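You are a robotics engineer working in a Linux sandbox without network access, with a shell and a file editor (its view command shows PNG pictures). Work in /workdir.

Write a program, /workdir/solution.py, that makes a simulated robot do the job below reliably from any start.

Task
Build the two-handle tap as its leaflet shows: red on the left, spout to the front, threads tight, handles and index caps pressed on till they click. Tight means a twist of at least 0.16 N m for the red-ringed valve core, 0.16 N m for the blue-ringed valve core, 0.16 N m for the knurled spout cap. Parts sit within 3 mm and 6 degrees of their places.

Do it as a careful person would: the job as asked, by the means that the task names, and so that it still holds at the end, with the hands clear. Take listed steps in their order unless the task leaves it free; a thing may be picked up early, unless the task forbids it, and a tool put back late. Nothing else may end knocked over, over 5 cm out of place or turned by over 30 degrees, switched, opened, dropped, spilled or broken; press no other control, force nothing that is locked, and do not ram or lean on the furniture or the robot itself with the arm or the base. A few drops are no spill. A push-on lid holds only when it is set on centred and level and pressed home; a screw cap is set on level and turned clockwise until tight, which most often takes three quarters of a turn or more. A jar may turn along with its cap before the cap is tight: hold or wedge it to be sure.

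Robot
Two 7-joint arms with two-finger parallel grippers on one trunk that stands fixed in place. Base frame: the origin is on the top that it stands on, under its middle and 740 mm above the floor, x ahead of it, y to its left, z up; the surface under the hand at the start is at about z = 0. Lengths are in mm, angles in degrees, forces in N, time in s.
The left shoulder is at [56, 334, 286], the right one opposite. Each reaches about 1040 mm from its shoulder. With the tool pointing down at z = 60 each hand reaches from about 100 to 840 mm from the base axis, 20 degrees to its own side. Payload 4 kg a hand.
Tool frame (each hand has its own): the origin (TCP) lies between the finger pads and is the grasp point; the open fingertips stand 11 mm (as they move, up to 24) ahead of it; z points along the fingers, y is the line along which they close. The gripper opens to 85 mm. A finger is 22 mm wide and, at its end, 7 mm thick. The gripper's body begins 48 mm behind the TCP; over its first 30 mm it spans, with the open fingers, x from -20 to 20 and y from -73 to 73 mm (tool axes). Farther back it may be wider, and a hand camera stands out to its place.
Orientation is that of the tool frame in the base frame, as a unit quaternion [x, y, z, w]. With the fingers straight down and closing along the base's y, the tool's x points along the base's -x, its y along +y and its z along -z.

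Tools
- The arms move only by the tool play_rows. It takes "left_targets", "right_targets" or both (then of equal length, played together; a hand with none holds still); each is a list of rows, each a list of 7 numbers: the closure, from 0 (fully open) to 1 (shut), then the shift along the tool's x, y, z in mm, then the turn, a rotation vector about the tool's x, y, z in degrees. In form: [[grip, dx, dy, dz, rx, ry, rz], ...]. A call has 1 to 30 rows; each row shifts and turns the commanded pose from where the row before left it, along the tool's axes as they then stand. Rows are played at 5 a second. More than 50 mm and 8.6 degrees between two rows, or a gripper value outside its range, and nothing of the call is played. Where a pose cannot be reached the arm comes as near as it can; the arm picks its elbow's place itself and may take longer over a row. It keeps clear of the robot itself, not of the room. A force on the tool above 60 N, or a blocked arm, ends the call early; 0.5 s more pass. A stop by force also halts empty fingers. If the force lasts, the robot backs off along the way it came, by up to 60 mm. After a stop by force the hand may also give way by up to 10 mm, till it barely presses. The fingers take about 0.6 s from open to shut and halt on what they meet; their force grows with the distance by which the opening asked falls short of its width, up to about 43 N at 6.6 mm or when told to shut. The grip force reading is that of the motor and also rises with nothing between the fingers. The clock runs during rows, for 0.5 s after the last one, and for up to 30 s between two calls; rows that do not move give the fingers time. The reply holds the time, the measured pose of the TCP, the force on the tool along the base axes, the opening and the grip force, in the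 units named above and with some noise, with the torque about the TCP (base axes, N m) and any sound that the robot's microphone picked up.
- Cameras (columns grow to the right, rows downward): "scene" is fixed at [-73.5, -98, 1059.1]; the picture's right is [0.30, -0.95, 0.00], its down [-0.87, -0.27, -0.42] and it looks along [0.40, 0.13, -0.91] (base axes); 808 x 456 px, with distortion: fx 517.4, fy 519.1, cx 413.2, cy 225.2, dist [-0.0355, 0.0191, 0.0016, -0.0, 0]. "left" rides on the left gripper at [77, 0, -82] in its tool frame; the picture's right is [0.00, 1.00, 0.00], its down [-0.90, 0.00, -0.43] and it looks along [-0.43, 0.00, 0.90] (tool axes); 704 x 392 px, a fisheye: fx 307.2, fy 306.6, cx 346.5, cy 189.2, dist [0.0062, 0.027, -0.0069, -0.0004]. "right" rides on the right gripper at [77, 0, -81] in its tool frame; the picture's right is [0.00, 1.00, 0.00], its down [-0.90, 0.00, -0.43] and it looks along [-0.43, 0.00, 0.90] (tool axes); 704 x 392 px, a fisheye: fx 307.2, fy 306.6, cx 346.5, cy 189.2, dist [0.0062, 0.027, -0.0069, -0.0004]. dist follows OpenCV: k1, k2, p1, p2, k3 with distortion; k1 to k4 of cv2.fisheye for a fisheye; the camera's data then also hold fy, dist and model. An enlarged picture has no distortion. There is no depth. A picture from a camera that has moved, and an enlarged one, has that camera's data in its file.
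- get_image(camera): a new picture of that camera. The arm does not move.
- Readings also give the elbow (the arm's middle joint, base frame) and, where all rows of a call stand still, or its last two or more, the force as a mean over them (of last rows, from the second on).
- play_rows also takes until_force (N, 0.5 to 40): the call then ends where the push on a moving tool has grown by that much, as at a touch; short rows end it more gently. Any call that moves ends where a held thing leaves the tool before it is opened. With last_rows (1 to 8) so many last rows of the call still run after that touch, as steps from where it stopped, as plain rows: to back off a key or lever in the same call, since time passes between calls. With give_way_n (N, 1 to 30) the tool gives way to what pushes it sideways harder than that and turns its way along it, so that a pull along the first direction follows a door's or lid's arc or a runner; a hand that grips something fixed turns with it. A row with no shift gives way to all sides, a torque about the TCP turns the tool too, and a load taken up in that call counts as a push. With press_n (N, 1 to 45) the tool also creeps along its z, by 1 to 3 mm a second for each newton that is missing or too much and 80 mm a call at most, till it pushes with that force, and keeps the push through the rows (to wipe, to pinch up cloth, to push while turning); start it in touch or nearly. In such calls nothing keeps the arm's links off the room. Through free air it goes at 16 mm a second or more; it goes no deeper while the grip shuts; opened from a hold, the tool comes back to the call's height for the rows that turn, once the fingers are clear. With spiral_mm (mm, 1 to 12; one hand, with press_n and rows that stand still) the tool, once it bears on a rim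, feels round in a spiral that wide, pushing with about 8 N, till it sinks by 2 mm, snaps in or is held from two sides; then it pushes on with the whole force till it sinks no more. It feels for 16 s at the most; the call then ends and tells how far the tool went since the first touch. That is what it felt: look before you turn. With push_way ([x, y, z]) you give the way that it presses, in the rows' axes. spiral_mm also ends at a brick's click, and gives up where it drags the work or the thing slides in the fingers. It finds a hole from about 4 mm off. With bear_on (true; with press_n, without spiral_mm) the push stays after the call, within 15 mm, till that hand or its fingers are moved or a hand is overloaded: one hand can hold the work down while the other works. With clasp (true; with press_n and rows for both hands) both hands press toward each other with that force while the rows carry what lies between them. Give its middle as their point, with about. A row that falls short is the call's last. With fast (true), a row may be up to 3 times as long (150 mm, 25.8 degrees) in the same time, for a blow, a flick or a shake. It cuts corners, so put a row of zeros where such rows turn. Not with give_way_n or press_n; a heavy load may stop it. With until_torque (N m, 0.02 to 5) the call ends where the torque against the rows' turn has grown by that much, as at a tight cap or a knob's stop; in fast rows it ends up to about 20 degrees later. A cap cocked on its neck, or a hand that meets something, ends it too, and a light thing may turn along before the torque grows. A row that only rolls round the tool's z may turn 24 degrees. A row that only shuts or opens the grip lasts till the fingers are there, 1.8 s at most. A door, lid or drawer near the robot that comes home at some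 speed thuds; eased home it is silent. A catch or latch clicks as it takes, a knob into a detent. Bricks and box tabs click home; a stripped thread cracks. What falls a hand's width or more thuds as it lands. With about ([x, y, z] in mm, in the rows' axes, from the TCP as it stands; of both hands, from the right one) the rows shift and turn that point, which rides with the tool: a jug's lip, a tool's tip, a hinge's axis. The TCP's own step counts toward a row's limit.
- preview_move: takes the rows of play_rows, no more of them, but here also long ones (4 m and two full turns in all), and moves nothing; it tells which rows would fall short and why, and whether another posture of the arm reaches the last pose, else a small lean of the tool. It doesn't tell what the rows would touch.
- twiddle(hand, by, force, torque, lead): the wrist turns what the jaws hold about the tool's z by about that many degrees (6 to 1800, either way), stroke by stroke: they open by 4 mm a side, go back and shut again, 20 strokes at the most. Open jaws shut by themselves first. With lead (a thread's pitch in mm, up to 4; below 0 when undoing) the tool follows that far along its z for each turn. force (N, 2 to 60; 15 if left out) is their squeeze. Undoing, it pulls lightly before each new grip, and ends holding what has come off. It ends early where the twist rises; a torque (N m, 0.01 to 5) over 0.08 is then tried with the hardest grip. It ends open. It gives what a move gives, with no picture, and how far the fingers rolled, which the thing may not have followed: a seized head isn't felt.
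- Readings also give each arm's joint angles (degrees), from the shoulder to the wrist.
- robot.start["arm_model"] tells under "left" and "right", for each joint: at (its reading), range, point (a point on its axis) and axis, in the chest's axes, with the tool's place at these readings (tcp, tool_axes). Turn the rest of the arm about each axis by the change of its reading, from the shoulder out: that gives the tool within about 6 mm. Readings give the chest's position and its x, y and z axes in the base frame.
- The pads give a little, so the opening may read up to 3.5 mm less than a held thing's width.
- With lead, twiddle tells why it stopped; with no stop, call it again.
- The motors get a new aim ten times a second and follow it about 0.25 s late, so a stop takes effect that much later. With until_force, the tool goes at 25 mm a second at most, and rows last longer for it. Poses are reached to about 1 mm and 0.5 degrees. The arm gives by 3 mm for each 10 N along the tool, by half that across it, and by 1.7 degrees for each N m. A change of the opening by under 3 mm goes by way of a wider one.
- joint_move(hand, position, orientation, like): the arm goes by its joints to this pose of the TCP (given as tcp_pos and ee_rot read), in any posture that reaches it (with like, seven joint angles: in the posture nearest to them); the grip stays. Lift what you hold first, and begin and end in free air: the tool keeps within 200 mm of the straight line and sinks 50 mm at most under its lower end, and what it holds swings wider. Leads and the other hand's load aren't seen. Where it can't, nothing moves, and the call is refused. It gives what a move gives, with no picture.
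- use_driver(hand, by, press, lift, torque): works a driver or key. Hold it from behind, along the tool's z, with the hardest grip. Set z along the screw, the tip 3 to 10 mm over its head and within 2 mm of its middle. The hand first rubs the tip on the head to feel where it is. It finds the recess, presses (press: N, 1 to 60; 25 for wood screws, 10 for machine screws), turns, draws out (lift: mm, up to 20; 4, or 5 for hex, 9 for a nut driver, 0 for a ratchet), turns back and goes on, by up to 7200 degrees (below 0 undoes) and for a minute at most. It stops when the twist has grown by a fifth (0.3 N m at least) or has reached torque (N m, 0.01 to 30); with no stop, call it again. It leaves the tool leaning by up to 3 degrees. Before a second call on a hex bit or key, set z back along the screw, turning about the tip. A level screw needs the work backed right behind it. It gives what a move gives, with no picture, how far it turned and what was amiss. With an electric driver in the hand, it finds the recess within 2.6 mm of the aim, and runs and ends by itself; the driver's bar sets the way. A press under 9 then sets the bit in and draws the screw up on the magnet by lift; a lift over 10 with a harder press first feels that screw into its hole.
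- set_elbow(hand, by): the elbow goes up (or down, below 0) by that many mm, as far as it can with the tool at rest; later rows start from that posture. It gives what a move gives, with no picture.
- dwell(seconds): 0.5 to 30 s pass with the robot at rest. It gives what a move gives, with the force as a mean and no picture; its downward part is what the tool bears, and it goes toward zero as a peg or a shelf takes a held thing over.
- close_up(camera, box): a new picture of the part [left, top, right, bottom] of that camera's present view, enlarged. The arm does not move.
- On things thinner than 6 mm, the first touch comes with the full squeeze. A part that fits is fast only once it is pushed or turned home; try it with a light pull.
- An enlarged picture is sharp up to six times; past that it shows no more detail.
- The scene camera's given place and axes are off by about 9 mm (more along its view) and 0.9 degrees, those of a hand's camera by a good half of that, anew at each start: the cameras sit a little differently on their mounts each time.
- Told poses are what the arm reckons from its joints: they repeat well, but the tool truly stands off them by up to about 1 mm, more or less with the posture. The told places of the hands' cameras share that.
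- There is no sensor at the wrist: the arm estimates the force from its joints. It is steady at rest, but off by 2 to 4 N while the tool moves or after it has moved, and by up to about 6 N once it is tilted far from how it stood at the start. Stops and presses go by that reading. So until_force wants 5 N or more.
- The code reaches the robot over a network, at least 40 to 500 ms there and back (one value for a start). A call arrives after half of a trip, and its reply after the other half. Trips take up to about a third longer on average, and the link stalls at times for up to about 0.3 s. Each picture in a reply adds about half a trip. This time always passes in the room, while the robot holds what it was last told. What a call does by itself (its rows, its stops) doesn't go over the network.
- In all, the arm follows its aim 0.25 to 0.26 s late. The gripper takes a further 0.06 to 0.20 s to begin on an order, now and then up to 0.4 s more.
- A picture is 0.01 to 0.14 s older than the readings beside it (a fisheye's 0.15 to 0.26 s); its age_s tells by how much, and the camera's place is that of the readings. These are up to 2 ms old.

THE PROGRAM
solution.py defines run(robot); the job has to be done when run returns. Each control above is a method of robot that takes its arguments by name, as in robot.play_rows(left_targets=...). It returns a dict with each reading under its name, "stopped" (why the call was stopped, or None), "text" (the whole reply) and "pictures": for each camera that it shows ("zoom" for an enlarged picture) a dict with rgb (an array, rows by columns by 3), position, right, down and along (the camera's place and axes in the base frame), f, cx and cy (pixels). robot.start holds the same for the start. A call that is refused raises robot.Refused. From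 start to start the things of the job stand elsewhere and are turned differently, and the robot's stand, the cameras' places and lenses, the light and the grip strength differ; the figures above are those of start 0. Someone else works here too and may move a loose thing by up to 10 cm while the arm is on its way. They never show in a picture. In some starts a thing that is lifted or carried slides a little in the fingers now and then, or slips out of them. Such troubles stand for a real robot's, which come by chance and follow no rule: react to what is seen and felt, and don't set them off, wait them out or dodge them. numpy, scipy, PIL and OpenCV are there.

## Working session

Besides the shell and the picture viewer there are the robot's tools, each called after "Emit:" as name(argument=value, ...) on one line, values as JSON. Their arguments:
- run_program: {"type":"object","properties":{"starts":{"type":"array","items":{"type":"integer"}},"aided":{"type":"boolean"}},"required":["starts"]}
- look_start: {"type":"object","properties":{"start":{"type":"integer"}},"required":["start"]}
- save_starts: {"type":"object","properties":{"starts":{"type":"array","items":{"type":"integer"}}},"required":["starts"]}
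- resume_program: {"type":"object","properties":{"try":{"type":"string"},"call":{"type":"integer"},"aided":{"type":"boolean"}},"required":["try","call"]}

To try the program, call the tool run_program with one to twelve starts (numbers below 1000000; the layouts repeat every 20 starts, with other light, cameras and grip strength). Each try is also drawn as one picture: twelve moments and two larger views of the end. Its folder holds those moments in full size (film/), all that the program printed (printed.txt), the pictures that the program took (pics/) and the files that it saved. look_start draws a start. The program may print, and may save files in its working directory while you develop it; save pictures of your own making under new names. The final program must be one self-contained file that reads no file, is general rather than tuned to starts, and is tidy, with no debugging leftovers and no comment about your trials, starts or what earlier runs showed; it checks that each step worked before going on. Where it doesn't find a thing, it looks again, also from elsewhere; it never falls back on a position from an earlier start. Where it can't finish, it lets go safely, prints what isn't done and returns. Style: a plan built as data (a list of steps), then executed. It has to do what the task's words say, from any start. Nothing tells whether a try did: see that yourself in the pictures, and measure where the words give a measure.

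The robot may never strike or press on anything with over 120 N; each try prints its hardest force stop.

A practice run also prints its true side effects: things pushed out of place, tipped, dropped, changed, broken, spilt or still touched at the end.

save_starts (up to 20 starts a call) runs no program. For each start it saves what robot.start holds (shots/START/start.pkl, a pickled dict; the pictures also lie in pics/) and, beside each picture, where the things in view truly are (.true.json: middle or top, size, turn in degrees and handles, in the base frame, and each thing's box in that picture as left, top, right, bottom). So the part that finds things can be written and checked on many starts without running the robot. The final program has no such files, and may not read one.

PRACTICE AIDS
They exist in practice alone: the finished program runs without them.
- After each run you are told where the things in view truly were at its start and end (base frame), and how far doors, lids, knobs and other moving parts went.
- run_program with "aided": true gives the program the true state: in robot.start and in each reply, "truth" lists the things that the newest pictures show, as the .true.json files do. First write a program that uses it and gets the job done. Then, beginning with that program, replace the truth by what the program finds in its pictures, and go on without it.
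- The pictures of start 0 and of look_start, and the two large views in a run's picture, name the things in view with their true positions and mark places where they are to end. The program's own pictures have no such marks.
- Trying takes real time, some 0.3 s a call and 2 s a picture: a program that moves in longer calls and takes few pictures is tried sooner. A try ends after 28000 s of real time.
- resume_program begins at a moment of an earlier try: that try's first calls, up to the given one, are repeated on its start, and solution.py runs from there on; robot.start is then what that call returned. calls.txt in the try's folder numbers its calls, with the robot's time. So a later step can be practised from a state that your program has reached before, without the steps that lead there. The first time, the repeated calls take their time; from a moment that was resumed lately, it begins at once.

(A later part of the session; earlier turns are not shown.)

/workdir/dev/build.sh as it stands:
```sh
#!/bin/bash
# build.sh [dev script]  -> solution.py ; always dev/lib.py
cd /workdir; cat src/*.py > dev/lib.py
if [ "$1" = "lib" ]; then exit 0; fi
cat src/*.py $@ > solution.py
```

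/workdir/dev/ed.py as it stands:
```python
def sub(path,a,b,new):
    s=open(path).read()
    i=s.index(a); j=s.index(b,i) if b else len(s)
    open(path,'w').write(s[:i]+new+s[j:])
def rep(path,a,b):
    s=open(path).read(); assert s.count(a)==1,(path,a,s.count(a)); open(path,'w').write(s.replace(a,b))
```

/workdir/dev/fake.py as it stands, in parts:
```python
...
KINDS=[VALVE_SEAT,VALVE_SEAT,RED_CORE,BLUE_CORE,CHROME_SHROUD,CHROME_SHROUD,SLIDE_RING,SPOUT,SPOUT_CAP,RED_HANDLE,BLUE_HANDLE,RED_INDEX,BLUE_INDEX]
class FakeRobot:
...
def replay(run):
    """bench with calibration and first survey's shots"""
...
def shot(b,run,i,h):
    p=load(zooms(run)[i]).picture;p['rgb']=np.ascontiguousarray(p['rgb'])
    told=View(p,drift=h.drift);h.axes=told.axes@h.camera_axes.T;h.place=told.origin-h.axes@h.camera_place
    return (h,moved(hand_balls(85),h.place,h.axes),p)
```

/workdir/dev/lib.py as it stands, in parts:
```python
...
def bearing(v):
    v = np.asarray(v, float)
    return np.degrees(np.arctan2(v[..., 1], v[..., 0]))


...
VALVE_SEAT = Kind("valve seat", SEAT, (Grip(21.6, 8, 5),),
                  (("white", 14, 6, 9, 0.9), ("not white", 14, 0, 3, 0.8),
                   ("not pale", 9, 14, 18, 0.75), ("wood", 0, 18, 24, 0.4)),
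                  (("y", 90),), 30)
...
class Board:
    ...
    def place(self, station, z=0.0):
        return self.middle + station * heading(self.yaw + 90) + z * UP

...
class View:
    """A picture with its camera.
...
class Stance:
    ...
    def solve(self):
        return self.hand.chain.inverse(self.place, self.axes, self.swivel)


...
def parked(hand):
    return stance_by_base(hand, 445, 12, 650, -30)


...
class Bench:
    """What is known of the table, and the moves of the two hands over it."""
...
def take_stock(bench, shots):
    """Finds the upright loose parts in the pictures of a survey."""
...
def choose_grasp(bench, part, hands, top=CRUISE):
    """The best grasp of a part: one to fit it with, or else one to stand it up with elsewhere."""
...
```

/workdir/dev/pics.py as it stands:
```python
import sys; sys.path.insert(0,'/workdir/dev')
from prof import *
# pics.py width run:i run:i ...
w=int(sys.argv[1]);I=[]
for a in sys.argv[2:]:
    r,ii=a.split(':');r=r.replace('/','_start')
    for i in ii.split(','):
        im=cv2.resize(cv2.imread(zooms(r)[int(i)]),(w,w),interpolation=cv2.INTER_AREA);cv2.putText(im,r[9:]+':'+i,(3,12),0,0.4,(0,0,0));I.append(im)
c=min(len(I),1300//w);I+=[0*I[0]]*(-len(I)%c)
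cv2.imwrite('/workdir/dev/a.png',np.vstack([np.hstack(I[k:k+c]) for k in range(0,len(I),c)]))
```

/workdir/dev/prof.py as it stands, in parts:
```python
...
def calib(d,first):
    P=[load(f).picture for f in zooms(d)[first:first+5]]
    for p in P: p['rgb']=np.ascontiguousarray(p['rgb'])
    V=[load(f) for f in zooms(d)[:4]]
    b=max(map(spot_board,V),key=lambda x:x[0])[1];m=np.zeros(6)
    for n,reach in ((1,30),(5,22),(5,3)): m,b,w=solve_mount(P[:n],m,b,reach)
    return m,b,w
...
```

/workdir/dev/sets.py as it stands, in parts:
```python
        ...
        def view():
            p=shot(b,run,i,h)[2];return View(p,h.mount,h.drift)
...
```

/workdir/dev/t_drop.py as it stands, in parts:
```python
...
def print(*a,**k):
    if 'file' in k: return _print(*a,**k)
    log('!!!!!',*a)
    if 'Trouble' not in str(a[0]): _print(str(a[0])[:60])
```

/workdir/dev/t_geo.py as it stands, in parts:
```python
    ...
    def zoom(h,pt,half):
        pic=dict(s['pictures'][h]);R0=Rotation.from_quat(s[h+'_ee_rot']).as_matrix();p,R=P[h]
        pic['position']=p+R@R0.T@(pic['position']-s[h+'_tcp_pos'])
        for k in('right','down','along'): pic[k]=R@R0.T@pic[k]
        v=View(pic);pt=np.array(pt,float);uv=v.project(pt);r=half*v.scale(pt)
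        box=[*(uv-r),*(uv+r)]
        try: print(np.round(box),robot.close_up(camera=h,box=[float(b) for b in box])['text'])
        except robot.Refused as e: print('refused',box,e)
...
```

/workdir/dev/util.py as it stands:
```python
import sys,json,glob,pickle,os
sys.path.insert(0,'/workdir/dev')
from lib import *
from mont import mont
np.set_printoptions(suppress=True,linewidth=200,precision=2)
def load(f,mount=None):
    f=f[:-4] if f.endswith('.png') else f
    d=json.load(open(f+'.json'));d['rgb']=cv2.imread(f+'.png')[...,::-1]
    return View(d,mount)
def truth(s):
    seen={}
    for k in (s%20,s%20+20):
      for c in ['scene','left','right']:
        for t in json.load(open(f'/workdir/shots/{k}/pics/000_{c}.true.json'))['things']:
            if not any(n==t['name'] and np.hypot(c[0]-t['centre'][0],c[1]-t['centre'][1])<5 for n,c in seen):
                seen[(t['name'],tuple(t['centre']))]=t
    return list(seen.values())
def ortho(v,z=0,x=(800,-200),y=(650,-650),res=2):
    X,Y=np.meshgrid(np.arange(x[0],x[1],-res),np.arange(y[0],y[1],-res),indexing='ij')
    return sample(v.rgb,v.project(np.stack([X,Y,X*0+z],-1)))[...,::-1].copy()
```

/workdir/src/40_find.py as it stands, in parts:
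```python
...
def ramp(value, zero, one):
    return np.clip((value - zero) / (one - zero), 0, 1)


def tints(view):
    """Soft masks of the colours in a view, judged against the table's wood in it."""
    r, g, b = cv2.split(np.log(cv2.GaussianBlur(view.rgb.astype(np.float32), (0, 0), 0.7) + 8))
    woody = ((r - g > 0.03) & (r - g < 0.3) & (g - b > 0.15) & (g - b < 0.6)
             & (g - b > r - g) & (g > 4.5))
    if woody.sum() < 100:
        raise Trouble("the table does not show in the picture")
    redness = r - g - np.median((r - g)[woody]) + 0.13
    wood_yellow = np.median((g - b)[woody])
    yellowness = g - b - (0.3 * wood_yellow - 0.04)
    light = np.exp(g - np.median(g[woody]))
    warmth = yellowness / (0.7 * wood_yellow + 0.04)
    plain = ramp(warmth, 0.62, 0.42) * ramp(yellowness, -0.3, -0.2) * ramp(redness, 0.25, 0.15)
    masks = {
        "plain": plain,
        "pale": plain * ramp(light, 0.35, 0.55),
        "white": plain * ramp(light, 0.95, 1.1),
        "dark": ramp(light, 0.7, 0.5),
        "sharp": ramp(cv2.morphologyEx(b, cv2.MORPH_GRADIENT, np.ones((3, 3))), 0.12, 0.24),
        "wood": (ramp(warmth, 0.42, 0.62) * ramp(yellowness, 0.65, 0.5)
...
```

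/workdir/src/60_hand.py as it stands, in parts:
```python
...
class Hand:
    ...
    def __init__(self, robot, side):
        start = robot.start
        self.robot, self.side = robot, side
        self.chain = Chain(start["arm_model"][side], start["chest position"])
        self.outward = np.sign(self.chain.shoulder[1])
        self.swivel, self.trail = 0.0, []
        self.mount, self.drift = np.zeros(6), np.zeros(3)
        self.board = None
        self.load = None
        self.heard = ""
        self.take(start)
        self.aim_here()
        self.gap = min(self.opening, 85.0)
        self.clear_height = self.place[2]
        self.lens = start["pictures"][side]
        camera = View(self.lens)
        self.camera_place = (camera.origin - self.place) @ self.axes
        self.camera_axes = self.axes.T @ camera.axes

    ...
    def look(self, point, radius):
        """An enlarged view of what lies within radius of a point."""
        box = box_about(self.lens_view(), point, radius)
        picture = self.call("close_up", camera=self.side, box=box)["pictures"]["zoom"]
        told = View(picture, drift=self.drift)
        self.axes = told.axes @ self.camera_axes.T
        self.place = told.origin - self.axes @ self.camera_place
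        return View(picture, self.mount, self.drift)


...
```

View /workdir/dev/a.png

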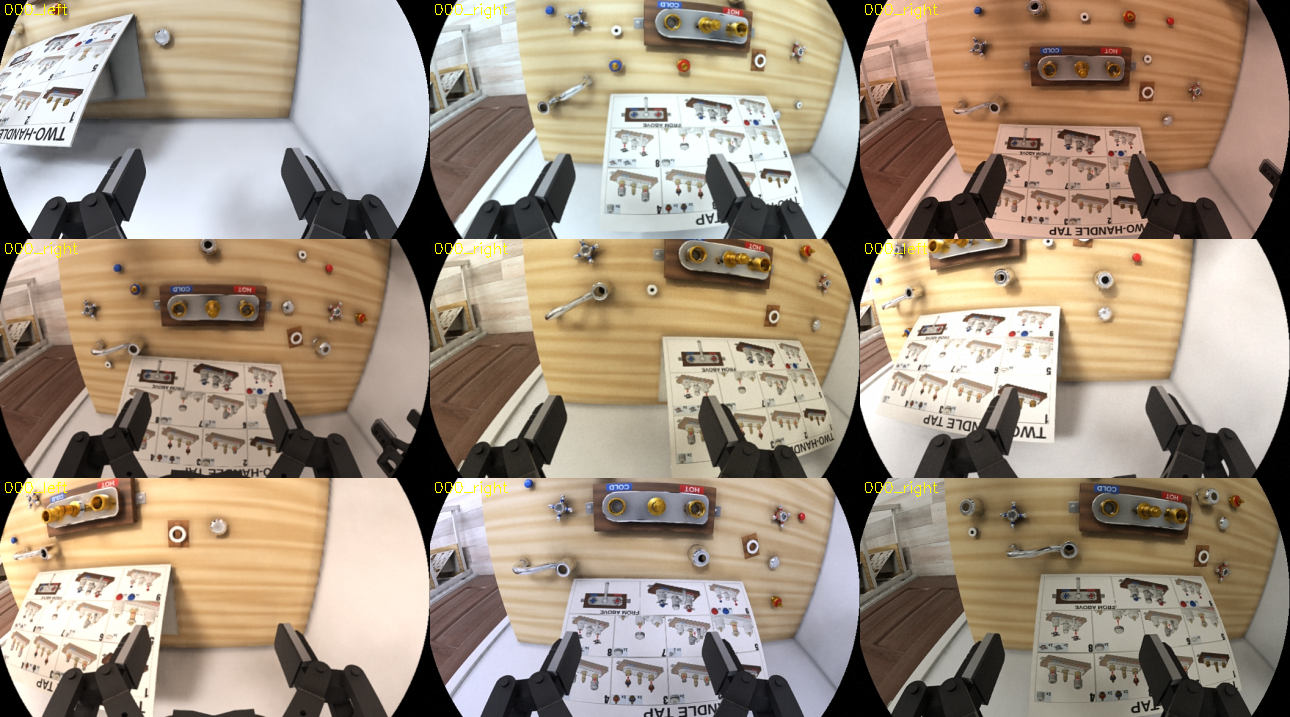

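```bash
cd /workdir && cat > dev/ev_cast2.py <<'E'
import sys; sys.path.insert(0,'/workdir/dev')
from prof import *
def logs(rgb): return cv2.split(np.log(cv2.GaussianBlur(rgb.astype(np.float32),(0,0),0.7)+8))
def ref(rgb):
    r,g,b=logs(rgb)
    hues=np.stack([r-g,g-b,g],-1)[g>np.median(g)-0.2]
    return np.median(hues[hues[:,1]>np.percentile(hues[:,1],80)],axis=0)
for d in sorted(glob.glob('runs/02[02]_*'))[:22]:
    for c in ('left','right'):
        R=ref(cv2.imread(f'{d}/pics/000_{c}.png')[...,::-1].copy())
        M=[]
        Z=sorted(glob.glob(f'{d}/pics/*zoom.png'))
        idx=[0,1,4,5,8,9,10,11,12] if c=='left' else [2,3,6,7,13,14,15,16,17]
        if '102' in d: idx=idx[:4]
        for i in idx:
            r,g,b=logs(cv2.imread(Z[i])[::3,::3,::-1].copy())
            x,y=r-g-R[0],g-b-R[1]
            w=(abs(x)<0.13)&(y>-0.17)&(y<0.25)&(y>x-0.17)&(g>R[2]-0.6)
            M.append([np.median(x[w]),np.median(y[w]),np.median(g[w])-R[2],w.mean()])
        M=np.array(M);print(d[9:],c[0],R,M.min(0),M.max(0))
A=np.array([ref(pickle.load(open(f'shots/{d}/start.pkl','rb'))['pictures'][c]['rgb']) for d in os.listdir('shots') for c in ('left','right')])
for q in (0,1,5,50,95,99,100): print(q,np.percentile(A,q,axis=0))
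E
python dev/ev_cast2.py
```

```text
start39 l [0.15 0.28 5.11] [-0.02 -0.05 -0.22  0.43] [ 0.01 -0.01  0.05  0.59]
start39 r [0.15 0.27 4.96] [-0.03 -0.05 -0.03  0.33] [ 0.   -0.01  0.11  0.61]
start41 l [0.18 0.33 5.35] [-0.02 -0.05 -0.15  0.37] [ 0.01 -0.02  0.04  0.6 ]
start41 r [0.21 0.38 5.08] [-0.04 -0.08 -0.13  0.38] [ 0.   -0.03  0.04  0.64]
start43 l [0.15 0.33 4.96] [-0.01 -0.04 -0.13  0.43] [ 0.01 -0.    0.07  0.6 ]
start43 r [0.16 0.31 5.08] [-0.02 -0.05 -0.18  0.36] [ 0.01 -0.01  0.07  0.6 ]
start45 l [0.09 0.26 5.26] [-0.02 -0.06 -0.23  0.46] [0.02 0.01 0.02 0.66]
start45 r [0.11 0.28 5.07] [-0.03 -0.06 -0.06  0.31] [-0.01 -0.02  0.19  0.67]
start47 l [0.13 0.28 5.07] [-0.02 -0.07 -0.22  0.39] [ 0.   -0.01  0.07  0.62]
start47 r [0.19 0.28 5.03] [-0.04 -0.08 -0.14  0.49] [-0.01 -0.02  0.11  0.62]
start49 l [0.16 0.34 4.97] [-0.02 -0.06 -0.26  0.38] [ 0.01 -0.01  0.04  0.67]
start49 r [0.18 0.36 4.89] [-0.04 -0.08 -0.08  0.45] [-0.01 -0.02  0.19  0.64]
start53 l [0.17 0.32 5.15] [-0.02 -0.06 -0.19  0.39] [ 0.02 -0.    0.02  0.71]
start53 r [0.19 0.32 5.16] [-0.03 -0.07 -0.2   0.47] [ 0.   -0.01 -0.01  0.69]
start54 l [0.15 0.35 5.14] [-0.04 -0.07 -0.14  0.47] [ 0.   -0.01  0.06  0.62]
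start54 r [0.18 0.34 5.06] [-0.03 -0.07 -0.11  0.31] [-0.01 -0.03  0.09  0.67]
start55 l [0.19 0.32 4.87] [-0.02 -0.06 -0.23  0.46] [ 0.   -0.01  0.03  0.66]
start55 r [0.19 0.34 4.68] [-0.04 -0.07 -0.13  0.38] [-0.01 -0.03  0.05  0.68]
start56 l [0.17 0.28 5.06] [-0.03 -0.08 -0.16  0.47] [ 0.01 -0.01  0.2   0.65]
start56 r [0.18 0.3  5.16] [-0.03 -0.06 -0.12  0.38] [-0.01 -0.03  0.12  0.66]
start57 l [0.12 0.3  5.23] [-0.02 -0.06 -0.24  0.38] [0.01 0.   0.05 0.65]
start57 r [0.16 0.32 5.11] [-0.04 -0.09 -0.12  0.45] [-0.   -0.02  0.14  0.64]
start58 l [0.21 0.31 5.15] [-0.01 -0.05 -0.17  0.39] [ 0.02 -0.   -0.02  0.61]
start58 r [0.17 0.33 5.16] [-0.04 -0.09 -0.11  0.29] [ 0.   -0.02  0.15  0.63]
start100 l [0.18 0.35 4.94] [-0.04 -0.08 -0.07  0.51] [-0.   -0.01  0.21  0.65]
start100 r [0.16 0.32 5.08] [-0.04 -0.08 -0.11  0.37] [-0.01 -0.02  0.04  0.63]
start101 l [0.15 0.36 4.98] [-0.03 -0.08 -0.14  0.51] [ 0.01 -0.01  0.05  0.63]
start101 r [0.19 0.38 5.  ] [-0.03 -0.08 -0.    0.35] [-0.01 -0.03  0.12  0.67]
start102 l [0.14 0.27 4.99] [-0.02 -0.06 -0.29  0.37] [ 0.01 -0.01 -0.05  0.71]
start102 r [0.37 0.4  4.79] [-0.04 -0.08 -0.03  0.46] [-0.01 -0.03  0.21  0.66]
start103 l [0.16 0.32 5.04] [-0.02 -0.05 -0.19  0.41] [ 0.01 -0.   -0.01  0.61]
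start103 r [0.16 0.31 5.01] [-0.03 -0.07 -0.19  0.36] [ 0.   -0.01  0.12  0.62]
start104 l [0.15 0.28 5.05] [-0.02 -0.06 -0.25  0.44] [ 0.   -0.01  0.01  0.63]
start104 r [0.17 0.31 4.99] [-0.04 -0.08 -0.16  0.43] [-0.01 -0.03  0.04  0.65]
start105 l [0.24 0.34 4.91] [-0.02 -0.04 -0.2   0.49] [0.02 0.02 0.09 0.65]
start105 r [0.19 0.34 4.98] [-0.03 -0.06 -0.08  0.31] [-0.   -0.03  0.09  0.62]
start106 l [0.15 0.27 5.07] [-0.02 -0.05 -0.17  0.48] [ 0.01 -0.01  0.08  0.66]
start106 r [0.15 0.29 4.92] [-0.04 -0.07  0.08  0.44] [-0.02 -0.03  0.25  0.64]
start107 l [0.21 0.37 5.06] [-0.03 -0.07 -0.14  0.38] [-0.   -0.01  0.12  0.63]
start107 r [0.25 0.37 4.73] [-0.05 -0.09 -0.06  0.47] [-0.01 -0.03  0.19  0.64]
start108 l [0.14 0.26 5.14] [-0.02 -0.05 -0.19  0.36] [0.02 0.   0.09 0.68]
start108 r [0.11 0.27 5.01] [-0.04 -0.09 -0.12  0.45] [-0.   -0.02  0.17  0.65]
start109 l [0.24 0.38 5.01] [-0.02 -0.05 -0.26  0.37] [ 0.   -0.01 -0.05  0.65]
start109 r [0.22 0.39 4.95] [-0.02 -0.06 -0.24  0.45] [ 0.01 -0.02  0.06  0.65]
0 [0.07 0.19 4.77]
1 [0.09 0.23 4.79]
5 [0.12 0.26 4.88]
50 [0.16 0.32 5.06]
95 [0.21 0.38 5.25]
99 [0.26 0.4  5.29]
100 [0.37 0.43 5.33]
```

```bash
cd /workdir && cat dev/ed.py && python - <<'E'
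import sys; sys.path.insert(0,'dev')
from ed import *
sub('src/40_find.py','def tints(view):','    warmth = yellowness','''def hues(rgb):
    """Each pixel's red against its green, its green against its blue, and its lightness."""
    r, g, b = cv2.split(np.log(cv2.GaussianBlur(rgb.astype(np.float32), (0, 0), 0.7) + 8))
    return np.stack([r - g, g - b, g])


def wood_hues(picture):
    """How a camera sees the table's wood, which is the yellowest large thing in its picture."""
    seen = hues(picture["rgb"])
    light = seen[:, seen[2] > np.median(seen[2]) - 0.2]
    return np.median(light[:, light[1] > np.percentile(light[1], 80)], axis=1)


def tints(view):
    """Soft masks of the colours in a view, judged against the table's wood in it."""
    seen, wood = hues(view.rgb), view.picture["wood"]
    redder, yellower, lighter = seen - wood[:, None, None]
    woody = ((abs(redder) < 0.13) & (abs(yellower - 0.04) < 0.21) & (yellower > redder - 0.17)
             & (lighter > -0.6))
    wood_red, wood_yellow, wood_light = np.median(seen[:, woody], axis=1) if woody.any() else wood
    redness = seen[0] - wood_red + 0.13
    yellowness = seen[1] - (0.3 * wood_yellow - 0.04)
    light = np.exp(seen[2] - wood_light)
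''')
rep('src/60_hand.py','''        self.lens = start["pictures"][side]
''','''        self.lens = start["pictures"][side]
        self.wood = wood_hues(self.lens)
''')
rep('src/60_hand.py','''        return View(picture, self.mount, self.drift)''','''        return View({**picture, "wood": self.wood}, self.mount, self.drift)''')
rep('dev/util.py','''    return View(d,mount)''','''    if 'zoom' in f and 'wood_hues' in globals():
        k=os.path.dirname(f)
        if k not in WOOD: WOOD[k]=[wood_hues({'rgb':cv2.imread(f'{k}/000_{c}.png')[...,::-1].copy()}) for c in ('left','right')]
        d['woods']=WOOD[k];w=wood_hues({'rgb':d['rgb'][::4,::4].copy()});d['wood']=min(WOOD[k],key=lambda x:np.abs((x-w)*[1,.5,.2]).sum())
    return View(d,mount)
WOOD={}''')
rep('dev/fake.py',"    told=View(p,drift=h.drift)","    p['wood']=p['woods'][h.side=='right']\n    told=View(p,drift=h.drift)")
E
sed -n 1,45p src/40_find.py; dev/build.sh lib; cat runs/022_start108/pics/003_zoom.json; ls runs/022_start108/pics/*zoom.png | wc -l; sed -n 55,94p runs/022_start108/calls.txt | tr '\n' ';'
```

```text
def sub(path,a,b,new):
    s=open(path).read()
    i=s.index(a); j=s.index(b,i) if b else len(s)
    open(path,'w').write(s[:i]+new+s[j:])
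def rep(path,a,b):
    s=open(path).read(); assert s.count(a)==1,(path,a,s.count(a)); open(path,'w').write(s.replace(a,b))
# ---------------------------------------------------------------- finding things by colour

def ramp(value, zero, one):
    return np.clip((value - zero) / (one - zero), 0, 1)


def hues(rgb):
    """Each pixel's red against its green, its green against its blue, and its lightness."""
    r, g, b = cv2.split(np.log(cv2.GaussianBlur(rgb.astype(np.float32), (0, 0), 0.7) + 8))
    return np.stack([r - g, g - b, g])


def wood_hues(picture):
    """How a camera sees the table's wood, which is the yellowest large thing in its picture."""
    seen = hues(picture["rgb"])
    light = seen[:, seen[2] > np.median(seen[2]) - 0.2]
    return np.median(light[:, light[1] > np.percentile(light[1], 80)], axis=1)


def tints(view):
    """Soft masks of the colours in a view, judged against the table's wood in it."""
    seen, wood = hues(view.rgb), view.picture["wood"]
    redder, yellower, lighter = seen - wood[:, None, None]
    woody = ((abs(redder) < 0.13) & (abs(yellower - 0.04) < 0.21) & (yellower > redder - 0.17)
             & (lighter > -0.6))
    wood_red, wood_yellow, wood_light = np.median(seen[:, woody], axis=1) if woody.any() else wood
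    redness = seen[0] - wood_red + 0.13
    yellowness = seen[1] - (0.3 * wood_yellow - 0.04)
    light = np.exp(seen[2] - wood_light)
    warmth = yellowness / (0.7 * wood_yellow + 0.04)
    plain = ramp(warmth, 0.62, 0.42) * ramp(yellowness, -0.3, -0.2) * ramp(redness, 0.25, 0.15)
    masks = {
        "plain": plain,
        "pale": plain * ramp(light, 0.35, 0.55),
        "white": plain * ramp(light, 0.95, 1.1),
        "dark": ramp(light, 0.7, 0.5),
        "sharp": ramp(cv2.morphologyEx(b, cv2.MORPH_GRADIENT, np.ones((3, 3))), 0.12, 0.24),
        "wood": (ramp(warmth, 0.42, 0.62) * ramp(yellowness, 0.65, 0.5)
                 * ramp(redness, 0.33, 0.25) * ramp(light, 0.3, 0.45)),
        "brown": (ramp(redness, 0.2, 0.28) * ramp(redness, 0.75, 0.6)
                  * ramp(yellowness - redness, 0.2, 0.1) * ramp(light, 0.9, 0.75)),
        "brass": ramp(yellowness, 0.42, 0.6) * ramp(redness - yellowness, 0.1, -0.1),
        "red": ramp(redness, 0.45, 0.7) * ramp(redness - yellowness, 0.1, 0.35),
        "blue": ramp(redness + yellowness, -0.25, -0.55),
    }
{"position": [452.5, 240.3, 619.1], "right": [-0.2248, -0.9744, -0.0032], "down": [-0.9584, 0.2206, 0.1806], "along": [-0.1753, 0.0437, -0.9835], "f": 770.9, "cx": 602.2, "cy": 526.5, "age_s": 0.243}35
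55 144.9 s close_up;56 149.3 s play_rows;57 151.0 s play_rows;58 152.2 s play_rows;59 153.8 s play_rows;60 155.4 s play_rows;61 155.5 s close_up;62 160.2 s joint_move;63 161.8 s joint_move;64 161.9 s close_up;65 163.9 s play_rows;66 165.9 s joint_move;67 170.1 s play_rows;68 170.2 s close_up;69 172.2 s play_rows;70 173.4 s play_rows;71 175.2 s play_rows;72 178.1 s joint_move;73 179.1 s dwell;74 180.7 s play_rows;75 180.8 s close_up;76 185.8 s joint_move;77 185.9 s close_up;78 194.1 s joint_move;79 194.2 s close_up;80 199.8 s joint_move;81 202.1 s joint_move;82 202.1 s close_up;83 202.3 s close_up;84 204.7 s joint_move;85 204.8 s close_up;86 204.9 s close_up;87 206.2 s joint_move;88 206.3 s close_up;89 206.4 s close_up;90 207.7 s joint_move;91 207.8 s close_up;92 207.9 s close_up;93 240.6 s joint_move;94 243.2 s joint_move;
```

```bash
cd /workdir && python - <<'E'
import sys; sys.path.insert(0,'dev')
from ed import *
rep('src/40_find.py','''        "sharp": ramp(cv2.morphologyEx(b, cv2.MORPH_GRADIENT, np.ones((3, 3))), 0.12, 0.24),''','''        "sharp": ramp(ndimage.morphological_gradient(seen[2] - seen[1], 3), 0.12, 0.24),''')
E
dev/build.sh lib; python dev/pics.py 325 022/108:24,25,26,29,30,33,34,22; cat dev/ev_grasp.py
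```

```text
import sys,time; sys.path.insert(0,'/workdir/dev')
from fake import *
from multiprocessing import Pool
def one(s):
    b=Bench(FakeRobot(s),KINDS);T=truth(s)
    for h in b.hands: h.joints=parked(h).solve()[0]; h.place=parked(h).place
    b.board=spot_board(View(b.hands[0].robot.start['pictures']['scene']))[1]
    b.board=Board(at(np.round((b.board.middle[:2]-(5,0))/50)*50+(5,0),0),0)
    L=[t for t in T if 'leaflet' in t['name']][0];yaw=L['yaw']+90
    b.loose=[Part(*p) for p in true_parts(s)]
    b.room=Room(np.array([-150,-500]),np.array([L['centre'][0]+90,max(max(p.foot[1] for p in b.loose)+35,420)]),at(L['centre'],0)-72*heading(yaw),yaw)
    out=[]
    for k in KINDS:
        P=[p for p in b.loose if p.kind is k]
        if not P: continue
        t=time.time()
        try:
            g=choose_grasp(b,P[0],b.hands)
            if g.stance.cost>10: out.append(f"{k.name.split()[-1]}{P[0].foot[:2].round().astype(int).tolist()}{'' if g.load.ready else 'R'}c{g.stance.cost:.0f}t{time.time()-t:.0f}")
        except Trouble: out.append(f'NONE {k.name} {P[0].foot}')
        b.loose.remove(P[0])
    return f"{s} {b.board.middle[:2]} "+' '.join(out).replace(', ',',')
if __name__=='__main__':
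    for l in Pool(2).map(one,range(20)): print(l)
```

View /workdir/dev/a.png

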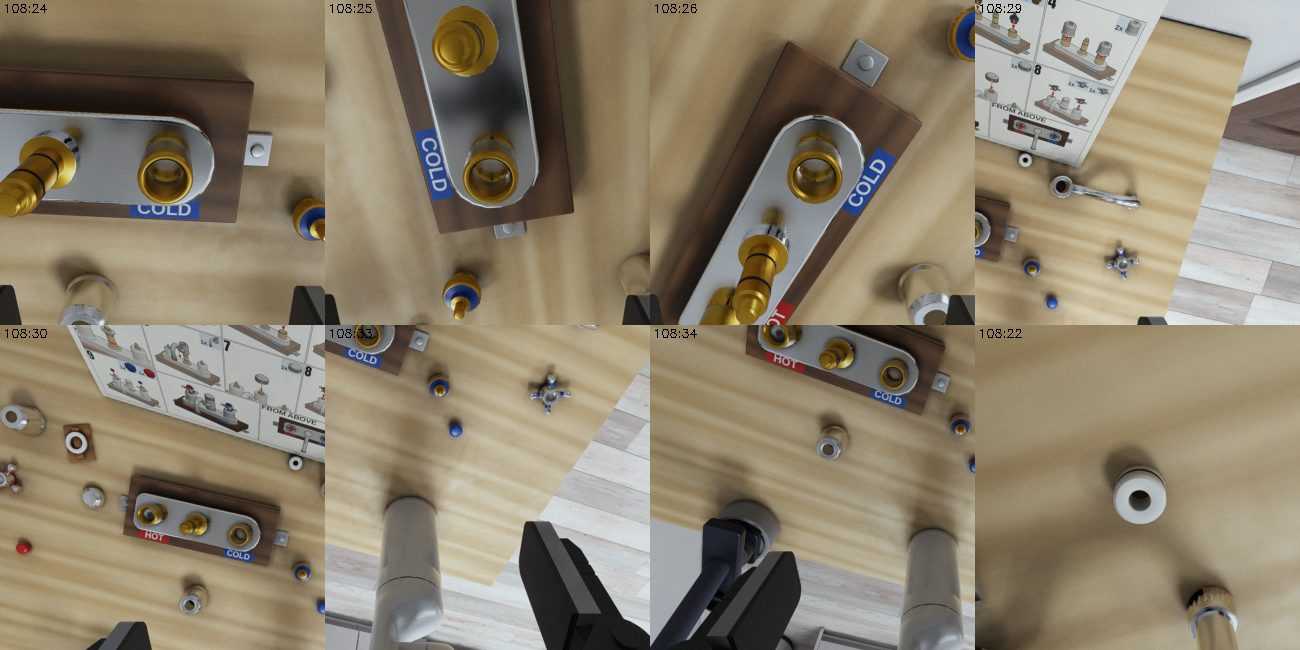

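```bash
cd /workdir && cat >> dev/fake.py <<'E'
def recal(run):
    """calibration for unlogged runs"""
    f=f'/workdir/runs/{run}/cal.pkl'
    if os.path.exists(f): return
    s=int(run.split('start')[1]);b=Bench(FakeRobot(s),KINDS);out={}
    for h,first in zip(b.hands,(8,13)):
        m,bd,w=calib(run,first);out[h.side]=(m,np.zeros(3),bd.middle,bd.yaw,h.camera_place,h.camera_axes)
    pickle.dump(out,open(f,'wb'))
def sp(p): return p and f"{p.kind.name} {p.foot.round(1)} yaw{p.yaw:.0f} tilt{p.tilt:.0f} s{p.score:.2f}"
def ss(s): return f"{s.hand.side} {s.place.round(1)} yaw{bearing(s.axes[:,0]):.0f} pitch{-np.degrees(np.arcsin(s.axes[2,0])):.0f} sw{s.swivel} cost{s.cost:.0f}"
E
cat > /tmp/a.py <<'E'
import sys,time; sys.path.insert(0,'/workdir/dev')
from fake import *
run='022_start108';recal(run)
b,shots,s=replay(run);print(b.room,b.board)
b.wanted.remove(VALVE_SEAT)
shots=[shot(b,run,27+i,b.hands[(i//2)%2]) for i in range(8)]
take_stock(b,shots)
for p in b.loose: print(sp(p))
for h in b.hands: h.joints=parked(h).solve()[0]; h.place=parked(h).place
p=[p for p in b.loose if p.kind is VALVE_SEAT][0]
t=time.time()
try: print(ss(choose_grasp(b,p,b.hands).stance))
except Trouble as e: print(e)
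print(time.time()-t)
E
python /tmp/a.py
```

```text
Room(low=array([ -54., -544.]), high=array([742., 442.]), leaflet=array([ 504., -116.,    0.]), leaflet_yaw=-4) Board(middle=array([354.67, -99.16,   0.  ]), yaw=np.float64(0.017829946929166035))
blue-ringed valve core [ 308.  -282.9    0. ] yaw-7 tilt0 s1.07
blue index cap [ 250.3 -334.1    0. ] yaw-0 tilt0 s1.02
red index cap [239.1 201.2   0. ] yaw-0 tilt0 s0.97
slide ring [436.4 129.9   7. ] yaw17 tilt0 s0.97
valve seat [ 483.  -232.3    0. ] yaw8 tilt0 s0.97
red-ringed valve core [359.4 341.6   0. ] yaw7 tilt0 s0.91
swivel spout [ 454.1 -299.6    0. ] yaw-90 tilt0 s0.78
chrome shroud [ 216.4 -108.1    0. ] yaw-5 tilt0 s0.78
blue-ringed cross handle [ 349.9 -434.7    0. ] yaw23 tilt0 s0.75
chrome shroud [453.7 208.9   0. ] yaw6 tilt0 s0.73
knurled spout cap [352.8  90.3   0. ] yaw1 tilt0 s0.67
red-ringed cross handle [350.7 239.7   0. ] yaw-27 tilt0 s0.62
there is no room to grip the valve seat
4.401809215545654
```

```bash
cd /workdir && cat dev/seg.sh; for s in 40 46 50 61 63 76 77 78; do echo "== $s"; grep -E '^(=====|!!!!!|   DROP|   MOVED)' runs/021_start$s/log.txt | sed 's/Trouble while trying to [^:]*://' | cut -c1-130 | awk '/^=====/{buf=""} {buf=buf"\n"$0; if($0!~/take the hands/ && $0!~/Not done/) last=buf} END{print last}' | uniq | head -18; done
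```

```text
#!/bin/bash
# seg.sh run 'step words' [n] : condensed log of a step
awk -v p="$2" '/^=====/{on=index($0,p)} on' /workdir/runs/$1/log.txt | awk '/ cu . > pic/{pic=$NF} !/^  #/{print $0, ($1~/look_|fit_|QS/?pic:"")} /^  #.*(stopped|heard|spiral)/{print}' | grep -v "has_its_tint\|^   ! " | sed 's/ cpu[0-9.]*//; s/Trouble while trying to [^:]*://; s/-ringed//; s/^ *//; s/cross //; s/valve //' | cut -c1-${4:-135} | head -${3:-50}
== 40

===== put a seat into the left cup cpu28
   DROP valve seat u0.73 [311.1 113.2 194.8]
!!!!!  DROP
   MOVED valve seat -> [311.0, 113.0, 31.0] yaw 27.0 tilt 0
!!!!!  the right hand did not arrive: stopped (right hand): the held thing left the tool; the commanded pose is now the measured o
   MOVED valve seat -> [434.0, -289.0, 7.0] yaw -19.0 tilt 0
!!!!!  the valve seat is not where it was
== 46

===== press in the red index cap cpu172
   DROP red index cap u0.77 [328.1  63.4 195.7]
!!!!!  DROP
   MOVED red index cap -> [282.0, 117.0, 8.0] yaw 144.0 tilt 180
   MOVED red index cap -> [382.0, 272.0, 8.0] yaw 170.0 tilt 180
!!!!!  the red index cap has moved
!!!!!  the red index cap is not where it was
   MOVED red index cap -> [402.0, 271.0, 8.0] yaw 178.0 tilt 180
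!!!!!  the red index cap is not where it was
   MOVED red index cap -> [399.0, 278.0, 8.0] yaw 141.0 tilt 180
!!!!!  the red index cap is not where it was
   MOVED red index cap -> [402.0, 299.0, 8.0] yaw 95.0 tilt 180
!!!!!  the red index cap is not where it was
   MOVED red index cap -> [404.0, 291.0, 8.0] yaw 102.0 tilt 180
!!!!!  the red index cap is not where it was
== 50

===== put a seat into the right cup cpu56
!!!!!  there is no room to grip the valve seat
== 61

===== put on the right shroud cpu104
   DROP chrome shroud u0.84 [357.5   2.3 195.6]
!!!!!  DROP
!!!!!  the chrome shroud is nowhere to be seen
== 63

===== put on the left shroud cpu68
   DROP chrome shroud u0.27 [324.3  31.  195.1]
!!!!!  DROP
   MOVED chrome shroud -> [334.0, -5.0, 21.0] yaw -28.0 tilt 93
   MOVED chrome shroud -> [147.0, 151.0, 21.0] yaw 5.0 tilt 93
   MOVED chrome shroud -> [151.0, 152.0, 21.0] yaw -6.0 tilt 93
!!!!!  the chrome shroud does not stand so that it can be gripped
== 76

===== put on the spout cpu139
   DROP swivel spout u0.58 [389.6 -54.3 194.5]
!!!!!  DROP
   MOVED swivel spout -> [501.0, -293.0, 14.0] yaw 132.0 tilt 94
!!!!!  the swivel spout is nowhere to be seen
== 77

===== put on the right shroud cpu57
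   DROP chrome shroud u0.77 [ 334.  -181.3  195. ]
!!!!!  DROP
   MOVED chrome shroud -> [170.0, -326.0, -718.0] yaw -125.0 tilt 0
!!!!!  the chrome shroud is nowhere to be seen
== 78

===== press in the blue index cap cpu243
   DROP blue index cap u0.48 [ 257.5 -335.6  169.3]
!!!!!  DROP
   MOVED blue index cap -> [175.0, -488.0, 10.0] yaw -26.0 tilt 90
!!!!!  the blue index cap is not where it was
!!!!!  the left hand cannot get a view of the blue index cap
```

```bash
cd /workdir && grep -c '   DROP' runs/021_*/log.txt | tr '\n' ' '; echo; grep -c 'held thing left' runs/02[01]_*/log.txt | grep -v ':0' | tr '\n' ' '; echo; dev/seg.sh 021_start40 "seat into the left" 60 150
```

```text
runs/021_start40/log.txt:1 runs/021_start46/log.txt:6 runs/021_start48/log.txt:4 runs/021_start50/log.txt:1 runs/021_start61/log.txt:3 runs/021_start63/log.txt:2 runs/021_start67/log.txt:8 runs/021_start76/log.txt:4 runs/021_start77/log.txt:2 runs/021_start78/log.txt:9 
runs/020_start49/log.txt:10 runs/020_start53/log.txt:2 runs/020_start54/log.txt:2 runs/020_start55/log.txt:3 runs/020_start57/log.txt:2 runs/021_start40/log.txt:2 runs/021_start61/log.txt:2 runs/021_start67/log.txt:2 runs/021_start76/log.txt:2 
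===== put a seat into the left cup 
choose_grasp right [193.7,223.5,28.9] yaw118 pitch-0 sw0 cost-13 gap39.6 pinch[0,0,20.9] 
look_closely seat [195.0,223.2,0] yaw11 tilt0 s0.85 q0.95 pic18
choose_grasp right [195.0,223.2,28.9] yaw119 pitch-0 sw0 cost-14 gap39.6 pinch[0,0,20.9] 
look_closely seat [195.1,223.4,0] yaw12 tilt0 s0.85 q0.94 pic19
HELD seat [ 0.2 -0.7 22.1] tilt -0 exp [ 0.2 -0.  21.7] 
DROP seat u0.73 [311.1 113.2 194.8] 
#56 rows r 2x[0.7,-0.3,0.1,0] > t153 p[310.9,113.5,194.9] F[-0.1,-0.1,1.3] T-0.1 o27.6 heard: thud
!!!!!  DROP 
MOVED seat -> [311.0, 113.0, 31.0] yaw 27.0 tilt 0 
fit_on_station seat [357.1,72.5,63.4] yaw0 tilt0.0 q0.49 dz19.4 pic20
tint_share 0.24 
fit_on_station seat [355.1,74.0,62.7] yaw0 tilt0.0 q0.42 dz18.7 pic21
tint_share 0.17 
fit_on_station seat [355.4,71.1,59.6] yaw0 tilt0.0 q0.40 dz15.6 pic22
take_stock blue core [266.7,-100.9,0] yaw0 tilt0 s1.07; red-ringed valve core [284.1,274.8,0] yaw-3 tilt0 s1.02; blue index cap [245.7,-359.1,0] yaw-0
fit_fallen [493.4,-182.9,10.8] yaw-0 tilt90.0 q0.18 pic33
fit_fallen [514.5,-2.5,10.8] yaw179 tilt90.0 q0.34 pic36
fit_fallen [305.0,123.8,10.8] yaw-34 tilt90.0 q0.22 pic39
fit_fallen [118.6,-14.8,0] yaw0 tilt0.0 q0.00 pic42
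take_stock blue index cap [246.3,-358.7,0] yaw-0 tilt0 s1.13; red core [284.2,274.8,0] yaw0 tilt0 s1.07; blue-ringed valve core [266.8,-101.0,0] yaw0 
fit_fallen [306.5,75.9,10.8] yaw-179 tilt90.0 q0.21 pic53
fit_fallen [517.5,-11.5,0] yaw-3 tilt0.0 q0.24 pic56
fit_fallen [517.9,-202.8,10.8] yaw-100 tilt90.0 q0.17 pic59
fit_fallen [79.1,-304.0,10.8] yaw43 tilt90.0 q0.19 pic62
choose_grasp right [396.8,-364.9,28.9] yaw-3 pitch-0 sw0 cost-16 gap39.6 pinch[0,0,20.9] 
look_closely seat [396.9,-365.6,0] yaw0 tilt0 s0.85 q0.97 pic63
choose_grasp right [396.9,-365.6,28.9] yaw-6 pitch-0 sw0 cost-18 gap39.6 pinch[0,0,20.9] 
look_closely seat [396.8,-365.4,0] yaw2 tilt0 s0.85 q0.93 pic64
HELD seat [ 0.3  0.4 20.5] tilt -0 exp [-0.  -0.  21.1] 
#158 jm r > t506 p[434.8,-85.3,171.9] F[-0.9,0,1.5] T-0.05 o0.0 q[33,27,0,98,0,55,0] heard: thud stopped: the held thing left the tool; the commanded 
!!!!!  the right hand did not arrive: stopped (right hand): the held thing left the tool; the commanded pose is now the measured one 
MOVED seat -> [434.0, -289.0, 7.0] yaw -19.0 tilt 0 
fit_on_station seat [356.7,73.7,65.8] yaw0 tilt0.0 q0.39 dz21.8 pic65
fit_on_station seat [354.9,72.1,58.8] yaw0 tilt0.0 q0.42 dz14.8 pic66
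tint_share 0.16 
fit_on_station seat [356.4,70.2,62.6] yaw0 tilt0.0 q0.44 dz18.6 pic67
tint_share 0.28 
take_stock blue core [267.2,-101.1,0] yaw3 tilt0 s1.05; red-ringed valve core [284.3,274.9,0] yaw6 tilt0 s1.04; blue index cap [246.1,-359.1,0] yaw-0 
fit_fallen [503.9,-192.4,10.8] yaw10 tilt90.0 q0.13 pic78
fit_fallen [-52.1,-141.0,10.8] yaw174 tilt90.0 q0.17 pic81
fit_fallen [500.9,-1.9,10.8] yaw-10 tilt90.0 q0.25 pic84
fit_fallen [130.5,553.8,10.8] yaw-90 tilt90.0 q0.23 pic87
take_stock blue index cap [246.5,-358.4,0] yaw-0 tilt0 s1.15; blue core [267.0,-101.3,0] yaw0 tilt0 s1.07; red index cap [179.8,285.9,0] yaw-0 tilt0 s
fit_fallen [311.9,105.0,0] yaw0 tilt0.0 q0.21 pic98
fit_fallen [515.0,9.9,10.8] yaw177 tilt90.0 q0.25 pic101
fit_fallen [517.8,-189.6,10.8] yaw-169 tilt90.0 q0.12 pic104
fit_fallen [79.0,-304.0,10.8] yaw43 tilt90.0 q0.19 pic107
choose_grasp right [433.0,-288.6,28.9] yaw58 pitch-0 sw0 cost-15 gap39.6 pinch[0,0,20.9] 
look_closely seat [433.4,-289.1,0] yaw2 tilt0 s0.91 q0.93 pic108
choose_grasp right [433.4,-289.1,28.9] yaw56 pitch-0 sw0 cost-17 gap39.6 pinch[0,0,20.9] 
QS [0.34] pic109
!!!!!  the seat is not where it was 
fit_on_station seat [356.8,73.3,63.2] yaw0 tilt0.0 q0.46 dz19.2 pic110
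tint_share 0.20 
fit_on_station seat [354.5,74.1,62.2] yaw0 tilt0.0 q0.48 dz18.2 pic111
tint_share 0.19 
fit_on_station seat [355.1,72.0,57.7] yaw0 tilt0.0 q0.39 dz13.7 pic112
take_stock blue core [267.0,-101.1,0] yaw-0 tilt0 s1.07; blue index cap [245.8,-359.7,0] yaw-0 tilt0 s1.04; red-ringed valve core [284.1,274.5,0] yaw0
fit_fallen [517.5,-181.6,10.8] yaw-166 tilt90.0 q0.12 pic123
```

```bash
cd /workdir && dev/seg.sh 021_start46 "red index" 70 140 | grep -v "fit_on_station\|tint_share\|take_stock" | head -44; echo; dev/seg.sh 021_start63 "left shroud" 60 140 | grep -v "fit_on_station\|tint_share\|take_stock" | sed -n 8,42p
```

```text
===== press in the red index cap 
choose_grasp right [236.9,203.5,31.5] yaw78 pitch-0 sw0 cost-14 gap38 pinch[0,0,19.5] 
look_closely red index cap [238.2,202.0,0] yaw-0 tilt0 s1.04 q0.83 pic149
choose_grasp right [238.2,202.0,31.5] yaw78 pitch-0 sw0 cost-14 gap38 pinch[0,0,19.5] 
look_closely red index cap [237.7,202.1,0] yaw0 tilt0 s1.04 q0.86 pic150
HELD red index cap [ 0.2  0.4 23.1] tilt -0 exp [ 0.1 -0.  23.3] 
DROP red index cap u0.77 [328.1  63.4 195.7] 
!!!!!  DROP 
MOVED red index cap -> [282.0, 117.0, 8.0] yaw 144.0 tilt 180 
choose_grasp left [282.9,114.6,31.5] yaw-24 pitch-0 sw0 cost-18 gap38 pinch[0,0,19.5] 
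look_closely red index cap [281.7,116.9,17.0] yaw-178 tilt180 s0.86 q0.83 pic162
choose_grasp left [285.5,116.6,27.0] yaw-4 pitch15 sw0 cost264 gap38 pinch[2.0,0,22.2] 
look_closely red index cap [281.8,116.6,17.0] yaw174 tilt180 s0.86 q0.71 pic163
HELD red index cap [ 2.1 -0.4 19.5] tilt -1 exp [ 1.6 -0.  19.8] 
fit_held d[-1.4,0,1.1] lean2.7 q0.64 pic164
SLID red index cap [ 0.8  0.2 19.5] tilt 3 exp [ 0.6  0.  20.7] 
MOVED red index cap -> [382.0, 272.0, 8.0] yaw 170.0 tilt 180 
set_down red index cap [374.7,270.4,18.3] yaw-154 tilt162 s1.00 
choose_grasp left [387.9,275.2,26.9] yaw20 pitch35 sw0 cost198 gap38 pinch[3.0,0,22.4] 
look_closely red index cap [380.1,270.6,18.3] yaw-138 tilt162 s1.00 q0.48 pic165
choose_grasp left [391.5,278.8,26.9] yaw36 pitch35 sw0 cost198 gap38 pinch[3.0,0,22.4] 
look_closely red index cap [385.2,274.1,18.3] yaw-143 tilt162 s1.00 q0.52 pic166
!!!!!  the red index cap has moved 
choose_grasp left [397.4,281.1,26.9] yaw30 pitch35 sw0 cost198 gap38 pinch[3.0,0,22.4] 
look_closely red index cap [382.1,272.1,18.3] yaw-138 tilt162 s1.00 q0.55 pic167
choose_grasp left [393.6,280.2,26.9] yaw35 pitch35 sw0 cost198 gap38 pinch[3.0,0,22.4] 
QS [0.43] pic168
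!!!!!  the red index cap is not where it was 
choose_grasp left [382.0,273.4,31.5] yaw-9 pitch-0 sw0 cost-18 gap38 pinch[0,0,19.5] 
look_closely red index cap [381.8,272.3,17.0] yaw-171 tilt180 s0.42 q0.80 pic180
choose_grasp left [385.5,271.7,27.0] yaw-9 pitch15 sw0 cost264 gap38 pinch[2.0,0,22.2] 
look_closely red index cap [382.6,272.2,17.0] yaw-164 tilt180 s0.42 q0.64 pic181
HELD red index cap [ 1.5  0.2 20. ] tilt 0 exp [ 1.5  0.  19.8] 
fit_held d[-1.3,0.1,1.2] lean2.9 q0.63 pic182
MOVED red index cap -> [402.0, 271.0, 8.0] yaw 178.0 tilt 180 
set_down red index cap [395.2,270.0,18.3] yaw-161 tilt162 s1.00 
choose_grasp left [409.2,270.0,26.9] yaw0 pitch35 sw0 cost198 gap38 pinch[3.0,0,22.4] 
QS [0.44] pic183
!!!!!  the red index cap is not where it was 
choose_grasp left [402.2,270.8,31.5] yaw-9 pitch-0 sw0 cost-16 gap38 pinch[0,0,19.5] 
look_closely red index cap [401.7,270.5,17.0] yaw171 tilt180 s0.43 q0.79 pic195
choose_grasp left [405.5,269.9,27.0] yaw-9 pitch15 sw0 cost264 gap38 pinch[2.0,0,22.2] 
look_closely red index cap [401.9,270.1,17.0] yaw164 tilt180 s0.43 q0.61 pic196
HELD red index cap [ 1.9 -0.1 19. ] tilt 0 exp [ 2.  -0.  19.1] 

#199 rows r 2x[0.5,-13.1,3.1,0] > t691 p[297.7,28.2,195.4] F[-0.8,0.4,-0.1] T-0.03 o45.9 heard: thud, thud, thud
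!!!!!  DROP 
MOVED chrome shroud -> [334.0, -5.0, 21.0] yaw -28.0 tilt 93 
fit_fallen [329.5,-25.5,22.2] yaw-102 tilt93.0 q0.64 pic75
choose_grasp right [333.9,-4.0,29.0] yaw-12 pitch-0 sw0 cost496 gap66 pinch[0,0,8.0] 
look_closely chrome shroud [329.3,-25.6,22.2] yaw-102 tilt93 s0.64 q0.64 pic76
choose_grasp right [333.8,-4.1,29.0] yaw-12 pitch-0 sw0 cost495 gap66 pinch[0,0,8.0] 
look_closely chrome shroud [329.5,-25.6,22.2] yaw-102 tilt93 s0.64 q0.72 pic77
HELD chrome shroud [-0.5  0.8  9.3] tilt 0 exp [-0.3 -0.   8.8] 
fit_held d[1.3,1.0,-1.2] lean0.4 q0.72 pic78
MOVED chrome shroud -> [147.0, 151.0, 21.0] yaw 5.0 tilt 93 
set_down chrome shroud [155.2,130.6,22.2] yaw-139 tilt93 s1.00 
choose_grasp right [146.9,153.0,29.3] yaw110 pitch-0 sw0 cost114 gap58 pinch[0,0,8.4] 
look_closely chrome shroud [154.2,130.5,22.2] yaw-138 tilt93 s1.00 q0.71 pic79
choose_grasp right [145.6,152.9,29.3] yaw110 pitch-0 sw0 cost113 gap58 pinch[0,0,8.4] 
look_closely chrome shroud [154.2,130.6,22.2] yaw-139 tilt93 s1.00 q0.71 pic80
HELD chrome shroud [-1.8 -0.1  9.1] tilt -0 exp [-1.6  0.   8.7] 
fit_held d[-0.1,0.1,0.2] lean0.1 q0.72 pic81
MOVED chrome shroud -> [151.0, 152.0, 21.0] yaw -6.0 tilt 93 
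set_down chrome shroud [155.0,130.4,22.2] yaw-149 tilt93 s1.00 
choose_grasp right [150.7,154.0,29.2] yaw100 pitch-0 sw0 cost113 gap58 pinch[0,0,8.4] 
look_closely chrome shroud [154.7,130.6,22.2] yaw-149 tilt93 s1.00 q0.71 pic82
choose_grasp right [150.5,154.2,29.2] yaw100 pitch-0 sw0 cost113 gap58 pinch[0,0,8.4] 
look_closely chrome shroud [154.8,130.6,22.2] yaw-149 tilt93 s1.00 q0.78 pic83
HELD chrome shroud [-3.   0.5  9.2] tilt -0 exp [-2.3 -0.   8.8] 
fit_held d[0,0,0.2] lean0.2 q0.74 pic84
set_down chrome shroud [154.6,130.0,22.2] yaw-149 tilt93 s1.00 
choose_grasp right [150.5,153.7,29.3] yaw99 pitch-0 sw0 cost113 gap58 pinch[0,0,8.4] 
look_closely chrome shroud [154.6,130.2,22.2] yaw-149 tilt93 s1.00 q0.71 pic85
choose_grasp right [150.5,153.8,29.3] yaw99 pitch-0 sw0 cost113 gap58 pinch[0,0,8.4] 
look_closely chrome shroud [154.7,130.2,22.2] yaw-149 tilt93 s1.00 q0.75 pic86
HELD chrome shroud [-2.4  0.3  9.7] tilt -0 exp [-1.9  0.   9.3] 
fit_held d[0.2,0.1,0] lean0.1 q0.74 pic87
set_down chrome shroud [155.2,130.6,22.2] yaw-149 tilt93 s1.00 
!!!!!  the chrome shroud does not stand so that it can be gripped 
```

```bash
cd /workdir && for f in runs/01[4-9]_*/log.txt runs/02*/log.txt; do grep -A3 '^  #.*held thing left' $f | grep '^  #.*held thing\|MOVED' | sed -E 's/ F\[.*//; s/^ +//; s/-ringed//; s/#[0-9]+ //' | tr '\n' ' ' | sed -E 's/(tilt [0-9]+) /\1\n/g' | sed "s|^|${f:5:11} |"; done | cut -c1-170
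```

```text
014_start26 rows r 6x[1.0,0,0,-17.4] > t244 p[157.7,68.3,140.2] MOVED valve seat [355.0, 22.0, 51.0] -> [355.0, -122.0, 51.0] yaw -70.0 127.0 tilt 0
014_start26 MOVED valve seat [355.0, -122.0, 51.0] -> [355.0, 22.0, 51.0] yaw 127.0 -70.0 tilt 0
014_start26 MOVED red valve core [157.0, 69.0, 23.0] -> [129.0, 101.0, 14.0] yaw 106.0 12.0 tilt 118
018_start26 jm r > t205 p[144.6,185.9,140.4] rows l 6x[1.0,0,0,-19.0] > t858 p[568.4,231.7,140.4] MOVED knurled spout cap -> [550.0, 245.0, 10.0] yaw -171.0 tilt 0
019_start31 rows r 28x[1.0,1.0,0,3.8] until_force=7 > t1348 p[146.1,35.9,83.2] 020_start49 jm l > t224 p[338.9,137.1,140.0] jm l > t997 p[354.7,-26.1,190.4] MOVED red cro
020_start49 rows r 6x[1.0,0,0,-18.8] > t1182 p[197.0,124.6,139.8] MOVED red cross handle -> [215.0, 122.0, 12.0] yaw -104.0 tilt 0
020_start49 rows r 6x[1.0,0,0,-18.8] > t1287 p[344.8,-386.9,135.2] MOVED blue cross handle -> [356.0, -400.0, 12.0] yaw -83.0 tilt 0
020_start49 jm r > t1349 p[354.4,-173.0,189.9] MOVED blue cross handle -> [359.0, -276.0, 12.0] yaw -12.0 tilt 0
020_start53 rows l 6x[1.0,0,0,-17.2] > t888 p[162.5,-206.8,132.8] 020_start54 jm r > t818 p[357.3,-33.3,186.7] MOVED blue cross handle -> [169.0, -109.0, 12.0] yaw -43.0 
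020_start55 jm r > t391 p[504.7,-317.9,140.3] 020_start57 jm l > t969 p[373.8,27.2,182.5] MOVED red index cap -> [341.0, 253.0, 8.0] yaw -77.0 tilt 180
021_start40 jm r > t506 p[434.8,-85.3,171.9] 021_start61 rows l 6x[1.0,-10.7,0,-15.3] > t716 p[187.8,-99.4,128.4] 021_start67 rows l 6x[1.0,0,0,-17.2] > t827 p[526.0,241.
```

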